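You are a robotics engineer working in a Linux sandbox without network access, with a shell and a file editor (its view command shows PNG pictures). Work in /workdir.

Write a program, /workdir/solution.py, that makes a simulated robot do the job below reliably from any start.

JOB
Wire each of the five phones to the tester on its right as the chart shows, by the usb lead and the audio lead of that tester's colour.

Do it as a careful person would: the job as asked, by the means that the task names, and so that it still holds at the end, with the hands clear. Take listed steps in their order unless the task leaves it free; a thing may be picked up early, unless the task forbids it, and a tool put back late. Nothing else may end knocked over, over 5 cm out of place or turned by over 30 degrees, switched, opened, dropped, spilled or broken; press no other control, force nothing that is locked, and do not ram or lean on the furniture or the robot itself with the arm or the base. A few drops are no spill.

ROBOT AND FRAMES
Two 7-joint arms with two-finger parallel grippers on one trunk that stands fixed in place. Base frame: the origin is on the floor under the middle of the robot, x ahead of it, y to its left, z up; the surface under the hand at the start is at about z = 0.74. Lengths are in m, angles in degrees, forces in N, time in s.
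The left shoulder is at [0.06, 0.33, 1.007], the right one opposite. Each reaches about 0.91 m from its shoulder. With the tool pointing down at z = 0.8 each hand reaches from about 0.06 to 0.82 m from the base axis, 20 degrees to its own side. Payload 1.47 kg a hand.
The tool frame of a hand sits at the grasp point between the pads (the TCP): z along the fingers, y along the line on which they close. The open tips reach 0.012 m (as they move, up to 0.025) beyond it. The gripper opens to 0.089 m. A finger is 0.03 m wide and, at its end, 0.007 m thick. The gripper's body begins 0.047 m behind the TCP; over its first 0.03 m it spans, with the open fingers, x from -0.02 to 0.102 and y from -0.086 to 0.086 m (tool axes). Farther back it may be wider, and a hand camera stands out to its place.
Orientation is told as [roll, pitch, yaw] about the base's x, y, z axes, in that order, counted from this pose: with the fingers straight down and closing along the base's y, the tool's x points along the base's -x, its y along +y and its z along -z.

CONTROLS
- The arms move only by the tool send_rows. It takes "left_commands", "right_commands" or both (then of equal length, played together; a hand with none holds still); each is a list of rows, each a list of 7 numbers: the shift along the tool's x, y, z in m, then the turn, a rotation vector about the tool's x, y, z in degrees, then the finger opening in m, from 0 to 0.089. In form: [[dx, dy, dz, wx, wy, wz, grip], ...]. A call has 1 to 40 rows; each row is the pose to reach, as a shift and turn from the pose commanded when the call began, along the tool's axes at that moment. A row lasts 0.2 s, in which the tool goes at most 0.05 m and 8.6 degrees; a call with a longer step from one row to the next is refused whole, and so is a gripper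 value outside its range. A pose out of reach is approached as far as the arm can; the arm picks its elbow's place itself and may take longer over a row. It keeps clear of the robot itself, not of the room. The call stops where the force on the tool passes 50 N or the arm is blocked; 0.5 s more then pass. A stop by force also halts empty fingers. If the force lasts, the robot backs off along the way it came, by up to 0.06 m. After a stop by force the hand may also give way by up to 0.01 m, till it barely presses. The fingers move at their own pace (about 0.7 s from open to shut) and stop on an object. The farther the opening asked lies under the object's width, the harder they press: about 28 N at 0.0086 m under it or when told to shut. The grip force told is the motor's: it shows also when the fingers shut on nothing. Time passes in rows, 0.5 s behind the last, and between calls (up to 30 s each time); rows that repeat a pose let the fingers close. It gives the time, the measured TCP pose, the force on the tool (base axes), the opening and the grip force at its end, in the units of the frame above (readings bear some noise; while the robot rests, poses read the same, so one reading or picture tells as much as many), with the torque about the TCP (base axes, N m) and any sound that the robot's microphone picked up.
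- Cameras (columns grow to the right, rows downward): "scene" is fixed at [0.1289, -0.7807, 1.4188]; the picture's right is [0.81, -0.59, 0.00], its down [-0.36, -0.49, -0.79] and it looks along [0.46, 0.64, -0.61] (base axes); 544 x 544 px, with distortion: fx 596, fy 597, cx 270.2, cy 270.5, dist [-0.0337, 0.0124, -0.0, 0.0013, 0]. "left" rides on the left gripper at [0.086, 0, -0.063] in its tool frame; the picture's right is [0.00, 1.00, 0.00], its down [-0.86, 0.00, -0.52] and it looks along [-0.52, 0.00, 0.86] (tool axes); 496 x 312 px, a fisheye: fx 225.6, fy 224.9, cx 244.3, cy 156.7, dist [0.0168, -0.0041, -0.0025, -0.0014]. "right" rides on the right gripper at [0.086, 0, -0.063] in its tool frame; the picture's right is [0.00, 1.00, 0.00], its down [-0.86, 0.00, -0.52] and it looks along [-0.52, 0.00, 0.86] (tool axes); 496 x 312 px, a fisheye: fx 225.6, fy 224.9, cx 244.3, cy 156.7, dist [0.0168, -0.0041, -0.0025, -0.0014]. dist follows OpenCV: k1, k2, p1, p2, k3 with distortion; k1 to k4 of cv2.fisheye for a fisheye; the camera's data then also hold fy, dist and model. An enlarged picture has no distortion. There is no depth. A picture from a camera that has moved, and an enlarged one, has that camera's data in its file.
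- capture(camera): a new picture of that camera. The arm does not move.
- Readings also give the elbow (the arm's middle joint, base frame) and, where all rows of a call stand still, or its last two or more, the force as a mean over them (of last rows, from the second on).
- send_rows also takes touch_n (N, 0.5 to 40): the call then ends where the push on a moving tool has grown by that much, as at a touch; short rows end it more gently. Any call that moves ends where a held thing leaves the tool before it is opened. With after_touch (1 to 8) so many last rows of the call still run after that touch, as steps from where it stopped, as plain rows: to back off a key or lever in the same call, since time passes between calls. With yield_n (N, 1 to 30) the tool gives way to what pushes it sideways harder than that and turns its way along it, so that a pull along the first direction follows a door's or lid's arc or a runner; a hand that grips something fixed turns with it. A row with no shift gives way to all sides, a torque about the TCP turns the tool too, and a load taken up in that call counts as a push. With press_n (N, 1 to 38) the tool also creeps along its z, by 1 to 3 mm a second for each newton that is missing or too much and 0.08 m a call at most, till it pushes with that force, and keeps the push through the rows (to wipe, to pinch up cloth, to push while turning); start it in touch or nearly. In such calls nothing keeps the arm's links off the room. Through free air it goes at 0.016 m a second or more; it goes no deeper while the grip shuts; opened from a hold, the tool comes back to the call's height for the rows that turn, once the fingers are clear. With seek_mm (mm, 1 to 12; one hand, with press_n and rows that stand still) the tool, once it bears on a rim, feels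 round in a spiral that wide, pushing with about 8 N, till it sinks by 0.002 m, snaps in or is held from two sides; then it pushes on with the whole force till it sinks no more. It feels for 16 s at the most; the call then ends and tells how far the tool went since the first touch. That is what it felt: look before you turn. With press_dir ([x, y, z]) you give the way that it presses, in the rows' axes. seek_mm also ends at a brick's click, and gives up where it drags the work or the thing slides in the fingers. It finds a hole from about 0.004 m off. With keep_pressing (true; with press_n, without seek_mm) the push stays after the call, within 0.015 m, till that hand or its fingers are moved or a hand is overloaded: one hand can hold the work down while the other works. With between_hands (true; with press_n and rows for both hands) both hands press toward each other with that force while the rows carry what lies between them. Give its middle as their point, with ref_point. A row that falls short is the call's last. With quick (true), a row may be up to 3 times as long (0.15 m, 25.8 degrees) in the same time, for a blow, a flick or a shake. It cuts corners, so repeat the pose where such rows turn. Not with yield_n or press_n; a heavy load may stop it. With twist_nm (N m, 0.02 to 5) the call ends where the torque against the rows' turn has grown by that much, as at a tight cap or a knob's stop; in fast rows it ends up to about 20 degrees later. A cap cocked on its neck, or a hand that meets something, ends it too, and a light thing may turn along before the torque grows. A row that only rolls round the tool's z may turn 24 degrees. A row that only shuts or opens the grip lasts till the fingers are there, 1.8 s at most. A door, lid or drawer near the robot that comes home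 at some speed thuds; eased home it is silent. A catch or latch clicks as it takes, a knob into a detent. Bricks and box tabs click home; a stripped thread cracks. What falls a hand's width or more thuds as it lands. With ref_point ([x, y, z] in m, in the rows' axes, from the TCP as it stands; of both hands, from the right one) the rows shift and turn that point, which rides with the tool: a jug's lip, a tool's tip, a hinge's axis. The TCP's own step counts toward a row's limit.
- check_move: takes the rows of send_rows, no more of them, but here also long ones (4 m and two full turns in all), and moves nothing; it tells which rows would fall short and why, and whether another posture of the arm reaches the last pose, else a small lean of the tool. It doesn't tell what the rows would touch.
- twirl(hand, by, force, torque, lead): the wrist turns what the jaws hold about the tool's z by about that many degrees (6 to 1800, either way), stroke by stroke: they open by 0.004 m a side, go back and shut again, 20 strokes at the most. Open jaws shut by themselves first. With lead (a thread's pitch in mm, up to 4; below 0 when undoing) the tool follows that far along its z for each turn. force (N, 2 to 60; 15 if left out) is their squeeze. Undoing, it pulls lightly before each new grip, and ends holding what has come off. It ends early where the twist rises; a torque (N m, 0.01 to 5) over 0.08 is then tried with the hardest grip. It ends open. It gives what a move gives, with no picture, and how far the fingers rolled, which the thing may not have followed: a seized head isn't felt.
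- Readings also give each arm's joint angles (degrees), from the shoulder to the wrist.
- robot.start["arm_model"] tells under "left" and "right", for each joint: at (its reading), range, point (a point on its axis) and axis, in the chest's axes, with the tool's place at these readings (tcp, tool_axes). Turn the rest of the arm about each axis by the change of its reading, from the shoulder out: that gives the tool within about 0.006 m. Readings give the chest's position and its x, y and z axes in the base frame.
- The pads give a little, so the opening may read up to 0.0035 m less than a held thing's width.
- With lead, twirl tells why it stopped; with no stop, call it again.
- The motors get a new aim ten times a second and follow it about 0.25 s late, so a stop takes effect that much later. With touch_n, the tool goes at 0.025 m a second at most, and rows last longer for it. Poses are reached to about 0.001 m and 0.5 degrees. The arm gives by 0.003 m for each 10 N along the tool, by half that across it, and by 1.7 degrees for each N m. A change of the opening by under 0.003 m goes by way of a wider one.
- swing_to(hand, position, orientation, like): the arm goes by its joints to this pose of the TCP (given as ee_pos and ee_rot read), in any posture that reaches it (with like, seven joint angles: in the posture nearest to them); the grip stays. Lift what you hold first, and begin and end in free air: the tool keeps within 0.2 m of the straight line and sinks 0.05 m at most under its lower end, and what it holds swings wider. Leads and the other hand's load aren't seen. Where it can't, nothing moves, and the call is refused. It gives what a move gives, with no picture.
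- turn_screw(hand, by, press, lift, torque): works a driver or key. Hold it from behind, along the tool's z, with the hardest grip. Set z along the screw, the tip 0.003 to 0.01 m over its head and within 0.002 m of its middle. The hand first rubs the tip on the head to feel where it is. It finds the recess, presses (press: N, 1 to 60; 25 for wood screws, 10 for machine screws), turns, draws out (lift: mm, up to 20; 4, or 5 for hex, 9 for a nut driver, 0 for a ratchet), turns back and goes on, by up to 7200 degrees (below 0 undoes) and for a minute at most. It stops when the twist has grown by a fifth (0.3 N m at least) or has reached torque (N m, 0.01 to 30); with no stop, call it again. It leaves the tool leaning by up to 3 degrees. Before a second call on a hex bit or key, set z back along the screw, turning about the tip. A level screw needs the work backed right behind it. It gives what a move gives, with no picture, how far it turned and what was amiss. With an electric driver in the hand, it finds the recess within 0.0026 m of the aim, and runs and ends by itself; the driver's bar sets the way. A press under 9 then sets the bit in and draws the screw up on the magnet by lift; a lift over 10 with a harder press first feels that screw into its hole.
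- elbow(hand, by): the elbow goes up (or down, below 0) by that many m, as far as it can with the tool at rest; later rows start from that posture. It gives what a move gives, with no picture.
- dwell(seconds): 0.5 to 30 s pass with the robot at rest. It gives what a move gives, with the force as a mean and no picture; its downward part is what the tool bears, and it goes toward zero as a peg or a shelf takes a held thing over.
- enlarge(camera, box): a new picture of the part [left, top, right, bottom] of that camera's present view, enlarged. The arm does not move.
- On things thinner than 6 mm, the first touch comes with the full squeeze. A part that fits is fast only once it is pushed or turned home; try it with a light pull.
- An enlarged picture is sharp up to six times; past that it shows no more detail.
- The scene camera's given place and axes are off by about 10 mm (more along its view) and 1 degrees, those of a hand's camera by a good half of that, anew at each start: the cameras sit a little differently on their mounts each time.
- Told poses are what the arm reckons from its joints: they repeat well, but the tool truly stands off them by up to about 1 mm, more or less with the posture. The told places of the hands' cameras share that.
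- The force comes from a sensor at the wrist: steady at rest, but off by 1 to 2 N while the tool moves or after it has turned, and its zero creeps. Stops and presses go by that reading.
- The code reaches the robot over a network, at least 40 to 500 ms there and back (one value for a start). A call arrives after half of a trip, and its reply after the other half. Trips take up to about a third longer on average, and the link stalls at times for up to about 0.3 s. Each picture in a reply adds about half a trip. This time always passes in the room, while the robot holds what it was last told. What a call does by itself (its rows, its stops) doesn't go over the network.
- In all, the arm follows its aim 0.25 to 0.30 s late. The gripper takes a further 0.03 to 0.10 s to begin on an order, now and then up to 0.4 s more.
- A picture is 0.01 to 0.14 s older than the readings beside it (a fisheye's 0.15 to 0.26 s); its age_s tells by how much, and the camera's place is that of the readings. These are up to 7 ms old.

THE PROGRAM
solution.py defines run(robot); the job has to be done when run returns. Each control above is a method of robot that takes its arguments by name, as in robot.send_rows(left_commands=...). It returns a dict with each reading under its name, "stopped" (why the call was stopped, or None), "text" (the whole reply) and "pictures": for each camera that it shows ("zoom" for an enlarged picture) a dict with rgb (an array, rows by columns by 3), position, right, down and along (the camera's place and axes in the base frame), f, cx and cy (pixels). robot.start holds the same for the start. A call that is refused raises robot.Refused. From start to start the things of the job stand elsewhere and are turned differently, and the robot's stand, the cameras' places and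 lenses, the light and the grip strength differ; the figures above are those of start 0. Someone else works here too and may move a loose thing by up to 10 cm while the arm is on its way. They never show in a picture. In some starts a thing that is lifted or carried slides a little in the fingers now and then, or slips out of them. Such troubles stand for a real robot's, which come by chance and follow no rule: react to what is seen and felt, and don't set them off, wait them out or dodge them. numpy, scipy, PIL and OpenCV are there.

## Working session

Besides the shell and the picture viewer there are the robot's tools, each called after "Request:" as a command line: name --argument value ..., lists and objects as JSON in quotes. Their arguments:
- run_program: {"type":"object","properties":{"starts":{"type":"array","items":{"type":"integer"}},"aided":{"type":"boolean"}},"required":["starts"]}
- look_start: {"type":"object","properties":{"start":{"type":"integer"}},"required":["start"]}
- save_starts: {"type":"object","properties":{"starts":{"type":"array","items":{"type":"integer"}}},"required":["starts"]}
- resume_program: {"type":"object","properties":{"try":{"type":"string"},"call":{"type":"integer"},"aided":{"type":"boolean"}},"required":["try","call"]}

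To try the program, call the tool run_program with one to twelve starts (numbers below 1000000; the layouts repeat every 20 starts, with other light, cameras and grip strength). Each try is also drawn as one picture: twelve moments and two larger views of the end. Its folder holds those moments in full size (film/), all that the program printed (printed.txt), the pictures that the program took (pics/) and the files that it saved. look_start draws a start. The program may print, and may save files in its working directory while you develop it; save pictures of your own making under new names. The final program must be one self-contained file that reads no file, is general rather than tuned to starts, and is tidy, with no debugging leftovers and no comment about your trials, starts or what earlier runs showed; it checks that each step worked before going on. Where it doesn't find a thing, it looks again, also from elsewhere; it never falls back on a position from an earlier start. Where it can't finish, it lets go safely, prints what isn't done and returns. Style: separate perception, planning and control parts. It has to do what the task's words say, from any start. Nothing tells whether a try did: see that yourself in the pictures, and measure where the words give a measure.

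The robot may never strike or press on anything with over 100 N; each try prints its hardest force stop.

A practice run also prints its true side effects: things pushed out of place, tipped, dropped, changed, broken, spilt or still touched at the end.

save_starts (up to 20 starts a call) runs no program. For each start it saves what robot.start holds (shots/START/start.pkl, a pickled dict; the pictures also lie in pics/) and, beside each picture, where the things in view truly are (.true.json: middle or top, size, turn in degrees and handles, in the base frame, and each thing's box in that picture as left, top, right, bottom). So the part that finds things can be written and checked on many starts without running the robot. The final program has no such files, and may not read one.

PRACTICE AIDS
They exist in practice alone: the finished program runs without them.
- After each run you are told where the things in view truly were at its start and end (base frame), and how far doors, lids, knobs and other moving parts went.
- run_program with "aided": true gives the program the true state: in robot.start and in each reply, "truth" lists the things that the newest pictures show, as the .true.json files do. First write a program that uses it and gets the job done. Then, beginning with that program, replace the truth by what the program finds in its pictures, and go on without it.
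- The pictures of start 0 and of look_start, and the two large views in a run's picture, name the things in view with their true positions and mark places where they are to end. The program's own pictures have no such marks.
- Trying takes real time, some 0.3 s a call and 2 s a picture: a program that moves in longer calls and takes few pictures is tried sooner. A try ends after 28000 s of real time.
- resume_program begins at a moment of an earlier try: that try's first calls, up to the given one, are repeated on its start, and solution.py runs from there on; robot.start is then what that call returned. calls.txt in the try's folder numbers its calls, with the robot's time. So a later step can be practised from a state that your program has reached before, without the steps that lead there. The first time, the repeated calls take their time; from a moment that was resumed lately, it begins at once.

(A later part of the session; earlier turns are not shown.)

```bash
cd /workdir; grep -v '^    ' runs/010_start0/log.txt | cut -c1-420
```

```text
cal1 {'left': (Frame(origin=array([ 0.6013, -0.0424,  0.7408]), yaw=np.float64(0.0011670202858349039)), array([ 0.0009, -0.0016, -0.0025, -0.0119,  0.0102, -0.012 ])), 'right': (Frame(origin=array([ 0.6015, -0.0422,  0.739 ]), yaw=np.float64(0.0011670202858349039)), array([ 0.0056,  0.0023, -0.006 ,  0.0132,  0.001 ,  0.0067]))}
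saved survey 1 wall 80
cal2 {'left': np.float64(0.7389001980009108), 'right': np.float64(0.7376001980009107)} {'left': (Frame(origin=array([ 0.6012, -0.0424,  0.7393]), yaw=np.float64(0.0013420481658053905)), array([ 0.001 , -0.0027, -0.0018, -0.0116,  0.0099, -0.0121])), 'right': (Frame(origin=array([ 0.6013, -0.0422,  0.7378]), yaw=np.float64(0.0013420481658053905)), array([ 0.0055,  0.0015, -0.0054,  0.0136,  0.0012,  0.0065]))}
saved cal 1 wall 102
saved survey 2 wall 114
offers [(0.5, 'Relay', ('red', 'usb')), (2.4, 'Relay', ('green', 'usb')), (5.0, 'Relay', ('purple', 'usb')), (5.5, 'Relay', ('yellow', 'usb')), (6.4, 'Relay', ('purple', 'audio')), (6.6, 'Relay', ('red', 'audio')), (7.7, 'Relay', ('blue', 'usb')), (10.0, 'Relay', ('yellow', 'audio')), (13.6, 'Relay', ('blue', 'audio')), (18.4, 'Relay', ('green', 'audio'))]
SETBACK the hand did not get to its place
saved survey 3 wall 136
offers [(2.4, 'Relay', ('green', 'usb')), (3.8, 'Relay', ('red', 'usb')), (4.8, 'Relay', ('purple', 'usb')), (5.7, 'Relay', ('yellow', 'usb')), (6.4, 'Relay', ('purple', 'audio')), (6.4, 'Relay', ('red', 'audio')), (8.5, 'Relay', ('blue', 'usb')), (10.0, 'Relay', ('yellow', 'audio')), (14.1, 'Relay', ('blue', 'audio')), (18.5, 'Relay', ('green', 'audio'))]
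saved close 1 wall 150
relay green usb 40 81 grasp (-265.1,-120.1) 83 open 16.1 shift (1.0,2.0) landing (-55.0,65.9)
saved survey 4 wall 201
offers [(3.8, 'Relay', ('red', 'usb')), (4.9, 'Relay', ('purple', 'usb')), (6.4, 'Relay', ('purple', 'audio')), (6.6, 'Relay', ('red', 'audio')), (6.7, 'Relay', ('blue', 'usb')), (6.9, 'Relay', ('green', 'usb')), (6.9, 'Relay', ('yellow', 'usb')), (8.9, 'Relay', ('blue', 'audio')), (19.3, 'Relay', ('yellow', 'audio')), (27.7, 'Relay', ('green', 'audio'))]
saved close 2 wall 212
relay red usb 40 81 grasp (-299.8,142.7) 83 open 16.1 shift (1.5,-0.5) landing (-55.0,315.9)
saved survey 5 wall 259
offers [(-20.0, 'PlugIn', 'green usb lead into the tester'), (-17.0, 'PlugIn', 'red usb lead into the tester'), (4.9, 'Relay', ('purple', 'usb')), (6.4, 'Relay', ('purple', 'audio')), (6.4, 'Relay', ('red', 'audio')), (6.7, 'Relay', ('blue', 'usb')), (8.9, 'Relay', ('blue', 'audio')), (10.0, 'Relay', ('yellow', 'usb')), (17.7, 'Relay', ('green', 'audio')), (20.8, 'Relay', ('yellow', 'audio'))]
saved close 3 wall 272
close green usb lead into the tester was (-58.3,34.0) 7 [('(-57.1,34.0)', 8, '27.2x15.6 m0.10')]
saved held 1 wall 285
held green usb lead into the tester reach [18.9 0.0 4.2] plug (0.0,0.3) front (1.0,0.1) yaw -0.7 27.9x15.7 m0.15 mouth [0.0 0.1 -0.4]
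push True [0.8 -0.0 -0.2 -0.1 0.5 0.1]
saved close 4 wall 306
close green usb lead into the phone was (-59.4,113.6) 0 [('(-59.7,162.2)', 10, '22.5x8.7 m0.12'), ('(-56.0,111.2)', 20, '23.3x11.5 m0.09')]
saved held 2 wall 324
held green usb lead into the phone reach [19.2 0.0 4.2] plug (0.6,-0.0) front (1.0,-0.2) yaw -0.7 23.4x11.9 m0.22 mouth [0.0 0.3 -0.7]
push True [-0.9 -0.2 0.3 -0.1 0.1 0.1]
saved survey 6 wall 350
offers [(-17.0, 'PlugIn', 'red usb lead into the tester'), (4.9, 'Relay', ('purple', 'usb')), (5.2, 'Relay', ('blue', 'usb')), (6.4, 'Relay', ('purple', 'audio')), (6.5, 'Relay', ('yellow', 'usb')), (6.6, 'Relay', ('red', 'audio')), (8.9, 'Relay', ('blue', 'audio')), (13.5, 'Relay', ('yellow', 'audio')), (13.5, 'Relay', ('green', 'audio'))]
saved close 5 wall 362
close red usb lead into the tester was (-52.9,284.4) 3 [('(-52.6,284.0)', 3, '27.7x16.1 m0.10')]
saved held 3 wall 375
held red usb lead into the tester reach [18.2 0.0 3.3] plug (-0.6,0.0) front (0.7,0.2) yaw 0.6 28.5x16.9 m0.15 mouth [0.0 0.1 0.0]
push True [1.4 0.0 -0.1 0.1 0.4 -0.1]
saved close 6 wall 398
close red usb lead into the phone was (-61.7,366.2) -1 [('(-59.5,368.3)', -5, '23.6x12.6 m0.09')]
saved held 4 wall 410
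held red usb lead into the phone reach [18.9 0.0 3.0] plug (-0.3,-0.3) front (0.4,-0.2) yaw 0.4 23.9x13.0 m0.15 mouth [0.0 0.0 0.0]
push True [0.6 0.1 0.4 0.2 0.6 0.1]
saved survey 7 wall 432
offers [(1.0, 'Relay', ('red', 'audio')), (4.9, 'Relay', ('purple', 'usb')), (5.1, 'Relay', ('yellow', 'usb')), (5.1, 'Relay', ('blue', 'usb')), (6.4, 'Relay', ('purple', 'audio')), (8.9, 'Relay', ('blue', 'audio')), (13.4, 'Relay', ('green', 'audio')), (13.7, 'Relay', ('yellow', 'audio'))]
saved close 7 wall 443
relay red audio 40 81 grasp (-327.8,188.9) 103 open 16.0 shift (1.0,-1.0) landing (-60.0,280.0)
SETBACK the fingers did not get just one cable
saved survey 8 wall 466
offers [(4.9, 'Relay', ('purple', 'usb')), (5.1, 'Relay', ('blue', 'usb')), (5.3, 'Relay', ('yellow', 'usb')), (5.4, 'Relay', ('red', 'audio')), (6.4, 'Relay', ('purple', 'audio')), (8.9, 'Relay', ('blue', 'audio')), (13.5, 'Relay', ('green', 'audio')), (13.6, 'Relay', ('yellow', 'audio'))]
saved close 8 wall 480
relay purple usb 39 80 grasp (-308.2,-360.0) 113 open 15.8 shift (2.0,1.0) landing (-55.0,-346.1)
saved survey 9 wall 533
offers [(-20.0, 'PlugIn', 'purple usb lead into the phone'), (5.3, 'Relay', ('yellow', 'usb')), (5.4, 'Relay', ('red', 'audio')), (5.7, 'Relay', ('blue', 'usb')), (6.7, 'Relay', ('purple', 'audio')), (10.3, 'Relay', ('blue', 'audio')), (13.7, 'Relay', ('yellow', 'audio')), (13.8, 'Relay', ('green', 'audio'))]
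saved close 9 wall 544
close purple usb lead into the phone was (-65.6,-301.1) -3 [('(-64.4,-300.3)', -3, '23.8x12.2 m0.11')]
saved held 5 wall 556
held purple usb lead into the phone reach [18.6 0.0 3.8] plug (0.2,-0.2) front (0.9,-0.5) yaw -1.7 24.1x12.8 m0.17 mouth False
push True [0.1 0.3 -0.3 -0.1 0.5 0.0]
saved close 10 wall 576
close purple usb lead into the tester was (-58.3,-378.7) 6 [('(-56.2,-376.6)', -2, '27.4x16.0 m0.11')]
saved held 6 wall 590
held purple usb lead into the tester reach [18.7 0.0 4.1] plug (-0.2,0.2) front (0.8,0.0) yaw -0.6 28.0x16.3 m0.16 mouth [0.0 0.8 -0.4]
push True [0.5 -0.1 -0.4 -0.2 0.6 0.0]
saved survey 10 wall 613
```

View /workdir/runs/010_start0/film.png

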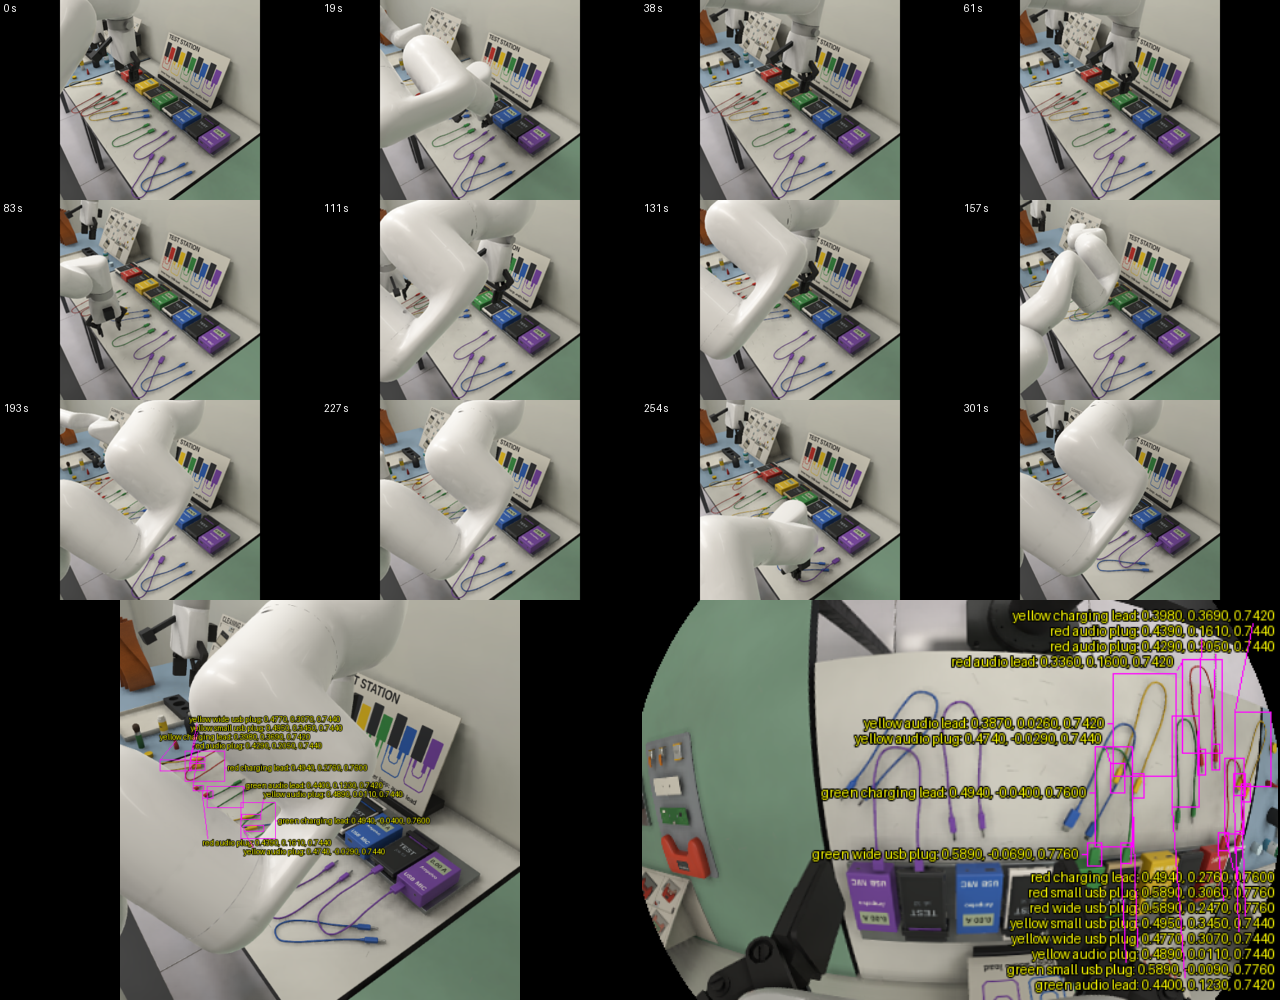

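```bash
cd /workdir; wc -l src/*.py dev/*.py; cat src/00_head.py src/10_view.py
```

```text
  136 src/00_head.py
  122 src/10_view.py
  120 src/20_rack.py
  232 src/30_leads.py
  187 src/40_plan.py
  141 src/50_control.py
  253 src/60_skills.py
   22 dev/e2.py
   31 dev/e3.py
   25 dev/e4.py
   29 dev/e5.py
   35 dev/e6.py
   33 dev/e7.py
   22 dev/geo.py
   30 dev/ld.py
    3 dev/main1.py
   15 dev/mont.py
   21 dev/t.py
   21 dev/t_cal.py
   31 dev/t_per.py
   15 dev/t_plan.py
   16 dev/tail.py
   33 dev/xlib.py
 1573 total
"""Wires five phones to their testers with the usb and audio leads of each tester's colour.

Each lead is lifted by its bend, which frees it from the others, and laid down in front of its
station; then its plugs are picked up one by one and pushed home. The file has four parts:
the model of the things, perception, planning and control; run() at the end ties them together.

Lengths are in m and angles in radians. Once the rack of stations is found, all places are told
in its frame: the origin lies on the table under the middle of the sockets' face, the first axis
points into the sockets, the second to the left and the third up. A place on the table is a
complex number, ahead + 1j * left, so that multiplying by heading(angle) turns it.
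"""
from collections import Counter
from dataclasses import dataclass, field, replace
from functools import reduce
from itertools import combinations, product

import cv2
import numpy as np
from scipy import ndimage
from scipy.optimize import least_squares
from scipy.spatial.transform import Rotation

# ======================================================================================
# Model: the robot and the things of the job
# ======================================================================================

MM = 0.001
DEG = np.pi / 180
UP = np.array([0.0, 0.0, 1.0])

SIDES = {"left": 1, "right": -1}
SHOULDER = np.array([0.06, 0.33, 1.007])
TOOL_DOWN = np.diag([-1.0, 1.0, -1.0])
FINGER_REACH = 0.026        # from the TCP to the tips of nearly shut fingers
FINGER_HALF_WIDTH = 0.015
FINGER_THICKNESS = 0.007
WIDE_OPEN = 0.089
NOMINAL_TABLE_Z = 0.74

PAINTS = {"red": (3, 0.68), "yellow": (48, 0.75), "green": (129, 0.52), "blue": (220, 0.66), "purple": (270, 0.54)}
COLOURS = list(PAINTS)      # each paint is told by its hue in degrees and its saturation

CABLE_LENGTH = 0.32
CABLE_RADIUS = 0.0015
RELIEF_LENGTH = 0.009       # of the sleeve between a plug's body and its cable
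BODY_HEIGHT = 0.0076


@dataclass(frozen=True)
class PlugShape:
    width: float
    length: float
    pin_length: float
    mouth: tuple            # half the width and half the height of its socket's mouth


PLUGS = {
    "small": PlugShape(0.0122, 0.0225, 0.007, (0.00475, 0.00185)),
    "wide": PlugShape(0.0158, 0.026, 0.009, (0.00655, 0.00285)),
    "audio": PlugShape(0.0095, 0.0225, 0.014, (0.0023, 0.0023)),
}

# For each lead: the device, the kind of plug and the offset to the left of the station's middle.
WIRING = {
    "usb": (("phone", "small", 0.0323), ("tester", "wide", -0.0265)),
    "audio": (("phone", "audio", 0.0584), ("tester", "audio", -0.0584)),
}
SOCKET_HEIGHT = 0.0358
SOCKET_RIM = 0.0007
STATION_PITCH = 0.158
PLATE_FRONT = -0.009        # the rack's base plate stands out in front of the face
TESTER_OFFSET, TESTER_WIDTH, TESTER_LENGTH, TESTER_TOP = -0.0425, 0.064, 0.115, 0.049


@dataclass(frozen=True)
class Socket:
    colour: str
    lead: str
    device: str
    kind: str
    left: float

    @property
    def point(self):
        return above(1j * self.left, SOCKET_HEIGHT)

    def __str__(self):
        return f"{self.colour} {self.lead} lead into the {self.device}"


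def sockets_of(colours):
    """All sockets of a rack whose testers have these colours from left to right."""
    return [Socket(colour, lead, device, kind, ((len(colours) - 1) / 2 - index) * STATION_PITCH + offset)
            for index, colour in enumerate(colours)
            for lead, ends in WIRING.items() for device, kind, offset in ends]


@dataclass(frozen=True)
class Frame:
    """A level frame, given by its origin and yaw in the robot's base frame."""
    origin: np.ndarray
    yaw: float = 0.0

    def to_base(self, points):
        return self.origin + np.asarray(points, float) @ turn(yaw=self.yaw).T

    def from_base(self, points):
        return (np.asarray(points, float) - self.origin) @ turn(yaw=self.yaw)


def heading(angle):
    return np.exp(1j * np.asarray(angle))


def wrap(angle):
    return (angle + np.pi) % (2 * np.pi) - np.pi


def turn(roll=0.0, pitch=0.0, yaw=0.0):
    return Rotation.from_euler("xyz", [roll, pitch, yaw]).as_matrix()


def lattice(aheads, lefts):
    """All places with one of these distances ahead and one of these to the left."""
    return (np.reshape(aheads, (-1, 1)) + 1j * np.asarray(lefts)).ravel()


def above(places, height):
    """The points at that height over places on the table."""
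    return np.stack(np.broadcast_arrays(np.real(places), np.imag(places), height), axis=-1)


def under(point):
    return complex(point[0], point[1])


# ======================================================================================
# Perception: pictures
# ======================================================================================

class View:
    """A picture with its camera's pose in some frame, corrected by the error of the camera's mount."""

    def __init__(self, picture, frame, mount_error):
        self.picture = picture
        self.rgb = picture["rgb"]
        told = np.stack([picture["right"], picture["down"], picture["along"]], axis=1)
        self.position = frame.from_base(picture["position"] + told @ mount_error[:3])
        self.axes = turn(yaw=-frame.yaw) @ told @ Rotation.from_rotvec(mount_error[3:]).as_matrix()

    def project(self, points):
        picture = self.picture
        x, y, z = np.moveaxis((np.asarray(points) - self.position) @ self.axes, -1, 0)
        if picture.get("model") == "fisheye":
            radius = np.hypot(x, y) + 1e-12
            angle = np.arctan2(radius, z)
            scale = angle * np.polyval([*picture["dist"][::-1], 1.0], angle ** 2) / radius
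        else:
            scale = 1 / np.maximum(z, 1e-6)
        return np.stack([picture["f"] * x * scale + picture["cx"],
                         picture.get("fy", picture["f"]) * y * scale + picture["cy"]], axis=-1)

    def shows(self, points, margin=1):
        pixels = self.project(points)
        size = np.array(self.rgb.shape[1::-1])
        return np.all((pixels >= margin) & (pixels <= size - 1 - margin), axis=-1)

    def sample(self, points, images):
        """The values of images that lie like the picture, at a two-dimensional array of points."""
        pixels = self.project(points).astype(np.float32)
        return np.stack([cv2.remap(image, pixels, None, cv2.INTER_LINEAR) for image in images])


def colour_strengths(rgb):
    """For each of the five colours, the share of each pixel that it covers."""
    image = rgb.astype(np.float32)
    some = image[::4, ::4].reshape(-1, 3)
    top = some.max(axis=1)
    grey = some[(np.ptp(some, axis=1) < 0.25 * top) & (top > 70) & (top < 250)]
    if len(grey) > 50:
        cast = np.median(grey, axis=0)
        image *= cast.mean() / cast
    hue, saturation, value = cv2.split(cv2.cvtColor(image, cv2.COLOR_RGB2HSV))
    strengths = []
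    for own_hue, own_saturation in PAINTS.values():
        gap = np.abs(hue - own_hue)
        chroma = np.clip((27 - np.minimum(gap, 360 - gap)) / 10, 0, 1) * saturation * value
        vivid = np.clip((chroma / (value + 10) / own_saturation - 0.2) / 0.62, 0, 1)
        strengths.append(np.maximum(cv2.dilate(vivid, disc(2)) * chroma / (cv2.dilate(chroma, disc(2)) + 1), vivid ** 2))
    return np.stack(strengths)


def disc(radius):
    return cv2.getStructuringElement(cv2.MORPH_ELLIPSE, (2 * radius + 1, 2 * radius + 1))


class Grid:
    """Square cells that cover a level rectangle; images on it have rows ahead and columns to the left."""

    def __init__(self, low, high, cell):
        self.low, self.cell = low, cell
        self.places = np.arange(low.real, high.real, cell)[:, None] + 1j * np.arange(low.imag, high.imag, cell)
        self.shape = self.places.shape

    def cells(self, length):
        return max(1, round(length / self.cell))

    def pixels(self, places):
        offsets = (np.ravel(places) - self.low) / self.cell
        return np.column_stack([offsets.imag, offsets.real]).astype(np.float32)

    def read(self, image, places):
        """The image's values at places on the table, 0 outside of it."""
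        count = np.size(places)
        block = np.resize(self.pixels(places), (count // 256 + 1, 256, 2))
        return cv2.remap(image, block, None, cv2.INTER_LINEAR).ravel()[:count].reshape(np.shape(places))

    def stroke(self, places, width):
        """A mask of the line through these places."""
        mask = np.zeros(self.shape, np.uint8)
        cv2.polylines(mask, [np.round(self.pixels(places)).astype(np.int32)], False, 1, self.cells(width))
        return mask > 0


class Patch:
    """The colours of thin things in a level plane, as one enlarged view shows them, seen from above."""

    def __init__(self, view, grid, height):
        self.grid = grid
        self.eye, self.eye_height = under(view.position), view.position[2] - height
        corners = self.eye + lattice([0, 0.1], [0, 0.1]) * heading(np.angle(under(view.axes[:, 2])))
        mapping = cv2.getPerspectiveTransform(np.float32(view.project(above(corners, height))), grid.pixels(corners))
        self.seen, *strengths = (cv2.warpPerspective(image, mapping, grid.shape[::-1]) for image in
                                 [np.ones(view.rgb.shape[:2], np.float32), *colour_strengths(view.rgb)])
        size = tuple(count // grid.cells(0.004) for count in grid.shape[::-1])
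        known = cv2.resize(self.seen, size, interpolation=cv2.INTER_AREA) > 0.99
        self.strengths = [self.without_ground(strength, known) for strength in strengths]

    @staticmethod
    def without_ground(strength, known):
        """Takes away what belongs to broad coloured areas, such as mats."""
        coarse = cv2.resize(strength, known.shape[::-1], interpolation=cv2.INTER_AREA)
        lowest = cv2.erode(np.where(known, coarse, 1), np.ones((9, 9), np.uint8))
        ground = cv2.dilate(np.where(known, lowest, 0), np.ones((11, 11), np.uint8))
        ground = cv2.resize(np.minimum(ground, 0.6), strength.shape[::-1])
        return np.maximum(strength - ground, 0) / (1 - ground)

    def slant(self, place):
        """How far a thing at this place seems to shift for each unit of its height."""
        return (place - self.eye) / self.eye_height


def own_and_other(strengths, colour):
    """The strength of one colour, and that of the strongest other one."""
    others = list(strengths)
    return others.pop(COLOURS.index(colour)), reduce(np.maximum, others)
```

```bash
cd /workdir; cat src/20_rack.py src/30_leads.py
```

```text
# ======================================================================================
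# Perception: the rack and its sockets
# ======================================================================================

def find_testers(view):
    """Lists (colour, middle of the front edge) of what looks like a tester's top: a patch of its
    colour and size that ends sharply at the far end and on the side away from the camera."""
    grid = Grid(0.3 - 0.7j, 1.05 + 0.7j, 2 * MM)
    length, width, band = grid.cells(TESTER_LENGTH), grid.cells(TESTER_WIDTH), 4
    on_the_left = grid.places.imag > view.position[1]
    found = []
    for colour, strength in zip(COLOURS, view.sample(above(grid.places, TESTER_TOP), colour_strengths(view.rgb))):
        top = cv2.morphologyEx(strength, cv2.MORPH_CLOSE, disc(7))
        beyond = np.roll(cv2.blur(top, (width, band)), -(length + band) // 2, axis=0)
        strip = cv2.blur(top, (band, length))
        beside = np.where(on_the_left, *(np.roll(strip, way * (width + band) // 2, axis=1) for way in (-1, 1)))
        score = cv2.blur(top, (width, length)) - beyond - beside
        peaks = (score > 0.45) & (score == ndimage.maximum_filter(score, 41))
        found += [(colour, place - TESTER_LENGTH / 2) for place in grid.places[peaks]]
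    return found


def find_rack(views):
    """The rack's rough frame and its testers' colours from left to right, or None if they are not
    all seen in a row. The views are told in a frame on the table under the robot."""
    testers = [tester for view in views for tester in find_testers(view)]
    best, best_votes = None, 0
    for _, anchor in testers:
        slots = {}
        for colour, place in testers:
            shift = place - anchor
            slot = round(shift.imag / STATION_PITCH)
            if abs(shift.imag - slot * STATION_PITCH) < 0.03 and abs(shift.real) < 0.02 + 0.1 * abs(shift.imag):
                slots.setdefault((-slot, colour), []).append(place)
        order = sorted(slots)
        whole = (sorted(colour for _, colour in order) == sorted(COLOURS)
                 and np.all(np.diff([slot for slot, _ in order]) == 1))
        votes = sum(map(len, slots.values()))
        if whole and votes > best_votes:
            places = np.array([np.mean(slots[key]) for key in order])
            yaw = np.median([np.angle(one - other) for one, other in combinations(places, 2)]) - np.pi / 2
            middle = places.mean() - 1j * TESTER_OFFSET * heading(yaw)
            best = Frame(above(middle, NOMINAL_TABLE_Z), yaw), [colour for _, colour in order]
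            best_votes = votes
    return best


def mouth_outline(kind, grown):
    """Offsets, left + 1j * up, round a socket's mouth, that far outside of it."""
    half_width, half_height = PLUGS[kind].mouth
    if kind == "audio":
        return (half_width + grown) * heading(np.linspace(0, 2 * np.pi, 24, endpoint=False))
    steps = np.linspace(-0.85, 0.85, 6)
    return np.concatenate([lattice(steps * half_width, [-half_height - grown, half_height + grown]),
                           lattice([-half_width - grown, half_width + grown], steps * half_height)])


def find_socket(view, socket, reach, least_contrast=0.25):
    """The middle of a dark mouth in a light rim within reach of the socket's place, or None."""
    if not view.shows(socket.point, margin=10):
        return None
    cell = 0.15 * MM if reach < 0.008 else 0.25 * MM
    span, pad = round(reach / cell), round(0.008 / cell)
    steps = np.arange(-span - pad, span + pad + 1) * cell
    points = socket.point + np.stack(np.meshgrid(0.0, steps, steps, indexing="ij"), axis=-1)[0]
    face = view.sample(points, [view.rgb.astype(np.float32).mean(axis=2)])[0]
    face = np.log(cv2.GaussianBlur(face, (0, 0), 1) + 12)

    def along_outline(grown):
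        shifts = mouth_outline(socket.kind, grown) / cell + pad * (1 + 1j)
        return np.stack([face[round(shift.real):, round(shift.imag):][:2 * span + 1, :2 * span + 1] for shift in shifts])

    rises = np.tanh((along_outline(SOCKET_RIM / 2) - along_outline(-0.6 * SOCKET_RIM)) / 0.5)
    score = cv2.GaussianBlur(rises.mean(axis=0) - 0.5 * rises.std(axis=0), (0, 0), 1)
    peak = np.unravel_index(np.argmax(score), score.shape)
    if score[peak] < least_contrast:
        return None
    weights = np.clip(score - 0.8 * score[peak], 0, None)
    labels, _ = ndimage.label(weights > 0)
    middle = np.array(ndimage.center_of_mass(weights * (labels == labels[peak])))
    return socket.point + np.append(0, (middle - span) * cell)


def adjust(rack, sightings, table_heights, height_doubt):
    """Fits the rack's frame and the cameras' mount errors to sightings (side, picture, socket, pixel).
    The hands may disagree a little about where the rack is, so each gets its own frame."""
    def unpack(values):
        fitted = {}
        for side, own in zip(SIDES, values[3:].reshape(2, 9)):
            origin = np.append(rack.origin[:2] + values[:2], table_heights[side]) + own[6:]
            fitted[side] = Frame(origin, rack.yaw + values[2]), own[:6]
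        return fitted

    def misfits(values):
        fitted = unpack(values)
        seen = [(View(picture, *fitted[side]).project(socket.point) - pixel) / (0.003 * picture["f"])
                for side, picture, socket, pixel in sightings]
        return np.concatenate([*seen, values / doubts])

    doubts = np.array([0.03, 0.03, 0.05] + 2 * ([5 * MM] * 3 + [0.5 * DEG] * 3 + [0.7 * MM, 0.7 * MM, height_doubt]))
    return unpack(least_squares(misfits, np.zeros(len(doubts)), x_scale=doubts, loss="soft_l1", f_scale=1.5).x)


def calibrate(rack, shots, table_heights, height_doubt, fitted=None):
    """Each hand's frame and mount error from shots (side, picture, sockets in it), or None if too few
    sockets are seen. An earlier result narrows the search."""
    reaches = [0.004] if fitted else [0.016, 0.005]
    fitted = fitted or {side: (rack, np.zeros(6)) for side in SIDES}
    for reach in reaches:
        sightings = []
        for side, picture, sockets in shots:
            view = View(picture, *fitted[side])
            found = [(socket, find_socket(view, socket, reach)) for socket in sockets]
            sightings += [(side, picture, socket, view.project(place)) for socket, place in found if place is not None]
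        if any(sum(sighting[0] == side for sighting in sightings) < 12 for side in SIDES):
            return None
        fitted = adjust(rack, sightings, table_heights, height_doubt)
    return fitted


# ======================================================================================
# Perception: plugs and cables
# ======================================================================================

TRACE_STEP = 4 * MM


@dataclass(eq=False)
class Plug:
    """A plug's body as seen: its middle on the table, the way that it points and its size."""
    colour: str
    middle: complex
    yaw: float
    length: float
    width: float
    misfit: float = 0.0

    def at(self, offsets):
        return self.middle + offsets * heading(self.yaw)

    @property
    def front(self):
        return self.at(self.length / 2)

    @property
    def tail(self):
        return self.at(-self.length / 2 - RELIEF_LENGTH)

    def unlikeness(self, kind):
        """How badly its size fits that kind, lying flat or on its side, in mm."""
        shape = PLUGS[kind]
        across = min(abs(self.width - shape.width), abs(self.width - BODY_HEIGHT) + 1.5 * MM)
        return (across + 0.4 * abs(self.length - shape.length)) / MM

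    @property
    def kind(self):
        return min(PLUGS, key=self.unlikeness)

    def body_mask(self, grid, margin):
        reach = (self.length - self.width) / 2 + 2 * MM
        return (grid.stroke([self.at(-reach), self.at(reach)], self.width + 2 * margin)
                | grid.stroke([self.tail, self.middle], 5 * MM + 2 * margin))

    def pin_mask(self, grid):
        shape = PLUGS[self.kind]
        return grid.stroke([self.middle, self.at(self.length / 2 + shape.pin_length - shape.mouth[0])], 2 * shape.mouth[0])


def outside_of_plug(offsets, length, width, slant):
    """How far offsets lie outside of the outline of a rounded body and its sleeve, seen at a slant."""
    ahead, left = offsets.real, np.abs(offsets.imag)
    sweep = slant * BODY_HEIGHT / 3
    normal = 1j * heading(np.angle(slant))
    body = reduce(np.maximum, [np.abs(ahead) - length / 2 - abs(sweep.real), left - width / 2 - abs(sweep.imag),
                               np.abs((offsets / normal).real) - abs(normal.real) * length / 2 - abs(normal.imag) * width / 2])
    radius = np.interp(ahead, [-length / 2 - RELIEF_LENGTH, -length / 2], [2 * MM, 2.8 * MM])
    return np.minimum(body, np.maximum(left - radius * np.hypot(1, slant.imag), ahead))


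def fit_plug(patch, guess):
    """Fits the outline of a plug to its colour in the patch. Other cables may cover it or lie beside it."""
    window = Grid(-0.021 - 0.014j, 0.022 + 0.0141j, 0.7 * MM)
    places = guess.at(window.places)
    own, other = own_and_other([patch.grid.read(strength, places) for strength in patch.strengths], guess.colour)
    trusted = np.maximum(1 - 2 * cv2.dilate(other, disc(1)), 0) * patch.grid.read(patch.seen, places)
    slant = patch.slant(guess.middle) / heading(guess.yaw)

    def misfits(values, softness):
        outside = outside_of_plug((window.places - under(values)) / heading(values[2]), *values[3:], slant)
        gap = own - (0.5 - 0.5 * np.tanh(outside / softness))
        weights = trusted / (1 + (gap > 0) * np.square(np.square(np.maximum(outside, 0) / (2.5 * softness))))
        return np.append(gap * weights, (values[3:] - [0.023, 0.012]) / (4 * MM))

    values = np.array([0, 0, 0, guess.length, guess.width])
    for softness in (1.3 * MM, 0.7 * MM):
        fit = least_squares(misfits, values, x_scale=[MM, MM, 0.1, MM, MM], args=(softness,), max_nfev=10, ftol=3e-3)
        values = fit.x
    inside = outside_of_plug((window.places - under(values)) / heading(values[2]), *values[3:], slant) < 0
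    misfit = np.sqrt(2 * fit.cost / (trusted[inside].sum() + 1)) + 0.3 * (1 - np.sum(own[inside]) / (inside.sum() + 1))
    return Plug(guess.colour, guess.at(under(values)), wrap(guess.yaw + values[2]), *values[3:], misfit)


def plug_guesses(grid, strengths, colour):
    """Rough plugs, the likeliest first: thick spots of a colour with a cable behind and none around."""
    own, other = own_and_other(strengths, colour)
    other = cv2.dilate(other, disc(grid.cells(1 * MM)))
    bridged = np.maximum(own, np.minimum(cv2.morphologyEx(own, cv2.MORPH_CLOSE, disc(grid.cells(3.5 * MM))), other))
    thickness = cv2.distanceTransform((bridged > 0.5).astype(np.uint8), cv2.DIST_L2, 3) * grid.cell
    stride = grid.cells(1.6 * MM)
    middles = grid.places[::stride, ::stride][thickness[::stride, ::stride] > 3.1 * MM]
    middles = middles[::1 + len(middles) // 800]
    if not len(middles):
        return []
    maybe_own = np.maximum(bridged, 0.6 * other)
    yaws, widths = np.arange(0, 2 * np.pi, 12 * DEG), (0.0095, 0.015)
    aheads, sides = np.array([-9, -4.5, 0, 4.5, 9]) * MM, np.array([-1, 1])
    scores = []
    for width in widths:
        parts = [(1.0, maybe_own, lattice(aheads, sides * (width / 2 - 1.5 * MM))),
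                 (0.5, maybe_own, lattice([-0.016, -0.019, -0.022], [0])),
                 (-0.5, own, lattice(aheads, sides * (width / 2 + 4 * MM))),
                 (-0.4, own, lattice([0.0175], [-0.003, 0, 0.003])),
                 (-0.3, own, lattice([-0.019], sides * 0.006))]
        scores.append(sum(weight * grid.read(image, middles[:, None, None] + np.outer(heading(yaws), offsets)).mean(axis=-1)
                          for weight, image, offsets in parts))
    scores, guesses = np.array(scores), []
    while scores.max() > 0.9 and len(guesses) < 8:
        which, where, way = np.unravel_index(np.argmax(scores), scores.shape)
        guesses.append(Plug(colour, middles[where], yaws[way], 0.023, widths[which]))
        offsets = (middles - middles[where]) / heading(yaws[way])
        scores[:, (np.abs(offsets.real) < 0.018) & (np.abs(offsets.imag) < 0.008)] = 0
    return guesses


def trace_cable(grid, ridge, start, yaw, ends=()):
    """Follows a cable from a start by a beam search. For each plug of ends that a cable of the right
    length can reach, and under None for the best open path, gives (share of it seen, path)."""
    turns = np.array([0, -6, 6, -14, 14, -26, 26]) * DEG
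    places, ways, scores = np.array([start]), heading([yaw]), np.zeros(1)
    history, results = [], {}

    def path_to(index):
        path = []
        for earlier, parents in reversed(history):
            path.append(earlier[index])
            index = parents[index]
        return np.array([start, *path[::-1]])

    for count in range(1, round(1.08 * CABLE_LENGTH / TRACE_STEP) + 1):
        ways = ways[:, None] * heading(turns)
        gains = grid.read(ridge, places[:, None, None] + ways[..., None] * [TRACE_STEP / 2, TRACE_STEP]).mean(axis=-1)
        scores = (scores[:, None] + gains - 1.2 * turns ** 2).ravel()
        places, ways = (places[:, None] + TRACE_STEP * ways).ravel(), ways.ravel()
        order = np.argsort(-scores)
        cells = np.round(places / (2.5 * MM))
        keys = 1e6 * cells.real + 1e2 * cells.imag + np.round(np.angle(ways) / (15 * DEG))
        kept = order[np.sort(np.unique(keys[order], return_index=True)[1])[:200]]
        places, ways, scores = places[kept], ways[kept], scores[kept]
        history.append((places, kept // len(turns)))
        length = count * TRACE_STEP
        if count == round(0.7 * CABLE_LENGTH / TRACE_STEP):
            results[None] = scores[0] / count, path_to(0)
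        for end in ends if length > 0.82 * CABLE_LENGTH else []:
            misses = np.abs((places - end.tail) / (3 * MM)) ** 2 + np.abs((ways - heading(end.yaw)) / 0.5) ** 2
            shares = (scores - misses - ((length - CABLE_LENGTH) / 0.015) ** 2) / count
            if shares.max() > results.get(end, (0.5,))[0]:
                results[end] = shares.max(), path_to(shares.argmax())
    return results


@dataclass(eq=False)
class Lead:
    """A lead that is not yet fully plugged in, with the loose plug seen for each of its open sockets."""
    colour: str
    name: str
    sockets: list
    plugs: list             # None where a plug is not seen
    path: np.ndarray        # of its cable from a plug's tail on, in even steps
    whole: bool             # whether the path leads all the way to the other plug


class Table:
    """What some views show of the leads on the table."""

    def __init__(self, views, grid, height=BODY_HEIGHT / 2):
        self.grid = grid
        self.patches = [Patch(view, grid, height) for view in views]
        self.strengths = np.zeros((len(COLOURS), *grid.shape), np.float32)
        nearest = np.full(grid.shape, np.inf)
        for patch in self.patches:
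            aside = np.abs(grid.places[0].imag - patch.eye.imag)
            better = (cv2.erode(patch.seen, disc(3)) > 0.99) & (aside < nearest)
            np.copyto(self.strengths, patch.strengths, where=better)
            np.copyto(nearest, aside, where=better)
        self.found = {}

    def plugs(self, colour):
        """The loose plugs of a colour."""
        if colour not in self.found:
            plugs = []
            for guess in plug_guesses(self.grid, self.strengths, colour):
                corners = guess.at(lattice([-0.022, 0.018], [-0.012, 0.012]))
                plug = fit_plug(max(self.patches, key=lambda patch: self.grid.read(patch.seen, corners).sum()
                                    - abs(patch.slant(guess.middle))), guess)
                is_new = all(abs(plug.middle - other.middle) > 7 * MM for other in plugs)
                if is_new and plug.misfit < 0.45 and plug.unlikeness(plug.kind) < 4:
                    plugs.append(plug)
            self.found[colour] = plugs
        return self.found[colour]

    def ridge(self, colour):
        """High along the middle of that colour's cables, and fair where another colour may hide them."""
        own, other = own_and_other(self.strengths, colour)
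        return cv2.GaussianBlur(np.maximum(own, 0.55 * other), (0, 0), 0.7 * MM / self.grid.cell)

    def leads(self, colour, open_sockets):
        """The leads of a colour that have open sockets; the plugs seen are shared out by size and cable."""
        groups = [group for name in WIRING
                  if (group := [socket for socket in open_sockets if (socket.colour, socket.lead) == (colour, name)])]
        if not groups:
            return []
        plugs, ridge = self.plugs(colour)[:6], self.ridge(colour)
        traces = {plug: trace_cable(self.grid, ridge, plug.tail, plug.yaw + np.pi, set(plugs) - {plug}) for plug in plugs}

        def readings(sockets):
            for ends in product([None, *plugs], repeat=len(sockets)):
                seen = [plug for plug in ends if plug]
                if len(set(seen)) < len(seen):
                    continue
                links = [traces[one][other] for one in seen for other in seen if other in traces[one]]
                share, path = max(links or [traces[plug][None] for plug in seen] or [(0.6, None)], key=lambda link: link[0])
                cost = 25 * (0.8 - share) + sum(plug.unlikeness(socket.kind) + 3 * plug.misfit if plug else 8
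                                                for plug, socket in zip(ends, sockets))
                if len(seen) == 2:
                    cost += 4 * (not links) + 0.5 * (seen[0].middle.imag < seen[1].middle.imag)
                yield cost, Lead(colour, sockets[0].lead, sockets, list(ends), path, bool(links))

        def shares_no_plug(choice):
            seen = [plug for _, lead in choice for plug in lead.plugs if plug]
            return len(set(seen)) == len(seen)

        choices = filter(shares_no_plug, product(*(list(readings(group)) for group in groups)))
        return [lead for _, lead in min(choices, key=lambda choice: sum(cost for cost, _ in choice))]


def find_cable_again(table, colour, piece):
    """The small shift at which a piece of cable shows in another view, or None."""
    shifts = lattice(*[np.arange(-0.008, 0.0081, 0.0005)] * 2)
    shares = table.grid.read(table.ridge(colour), shifts[:, None] + piece).mean(axis=1) - 8 * np.abs(shifts)
    return shifts[shares.argmax()] if shares.max() > 0.62 else None
```

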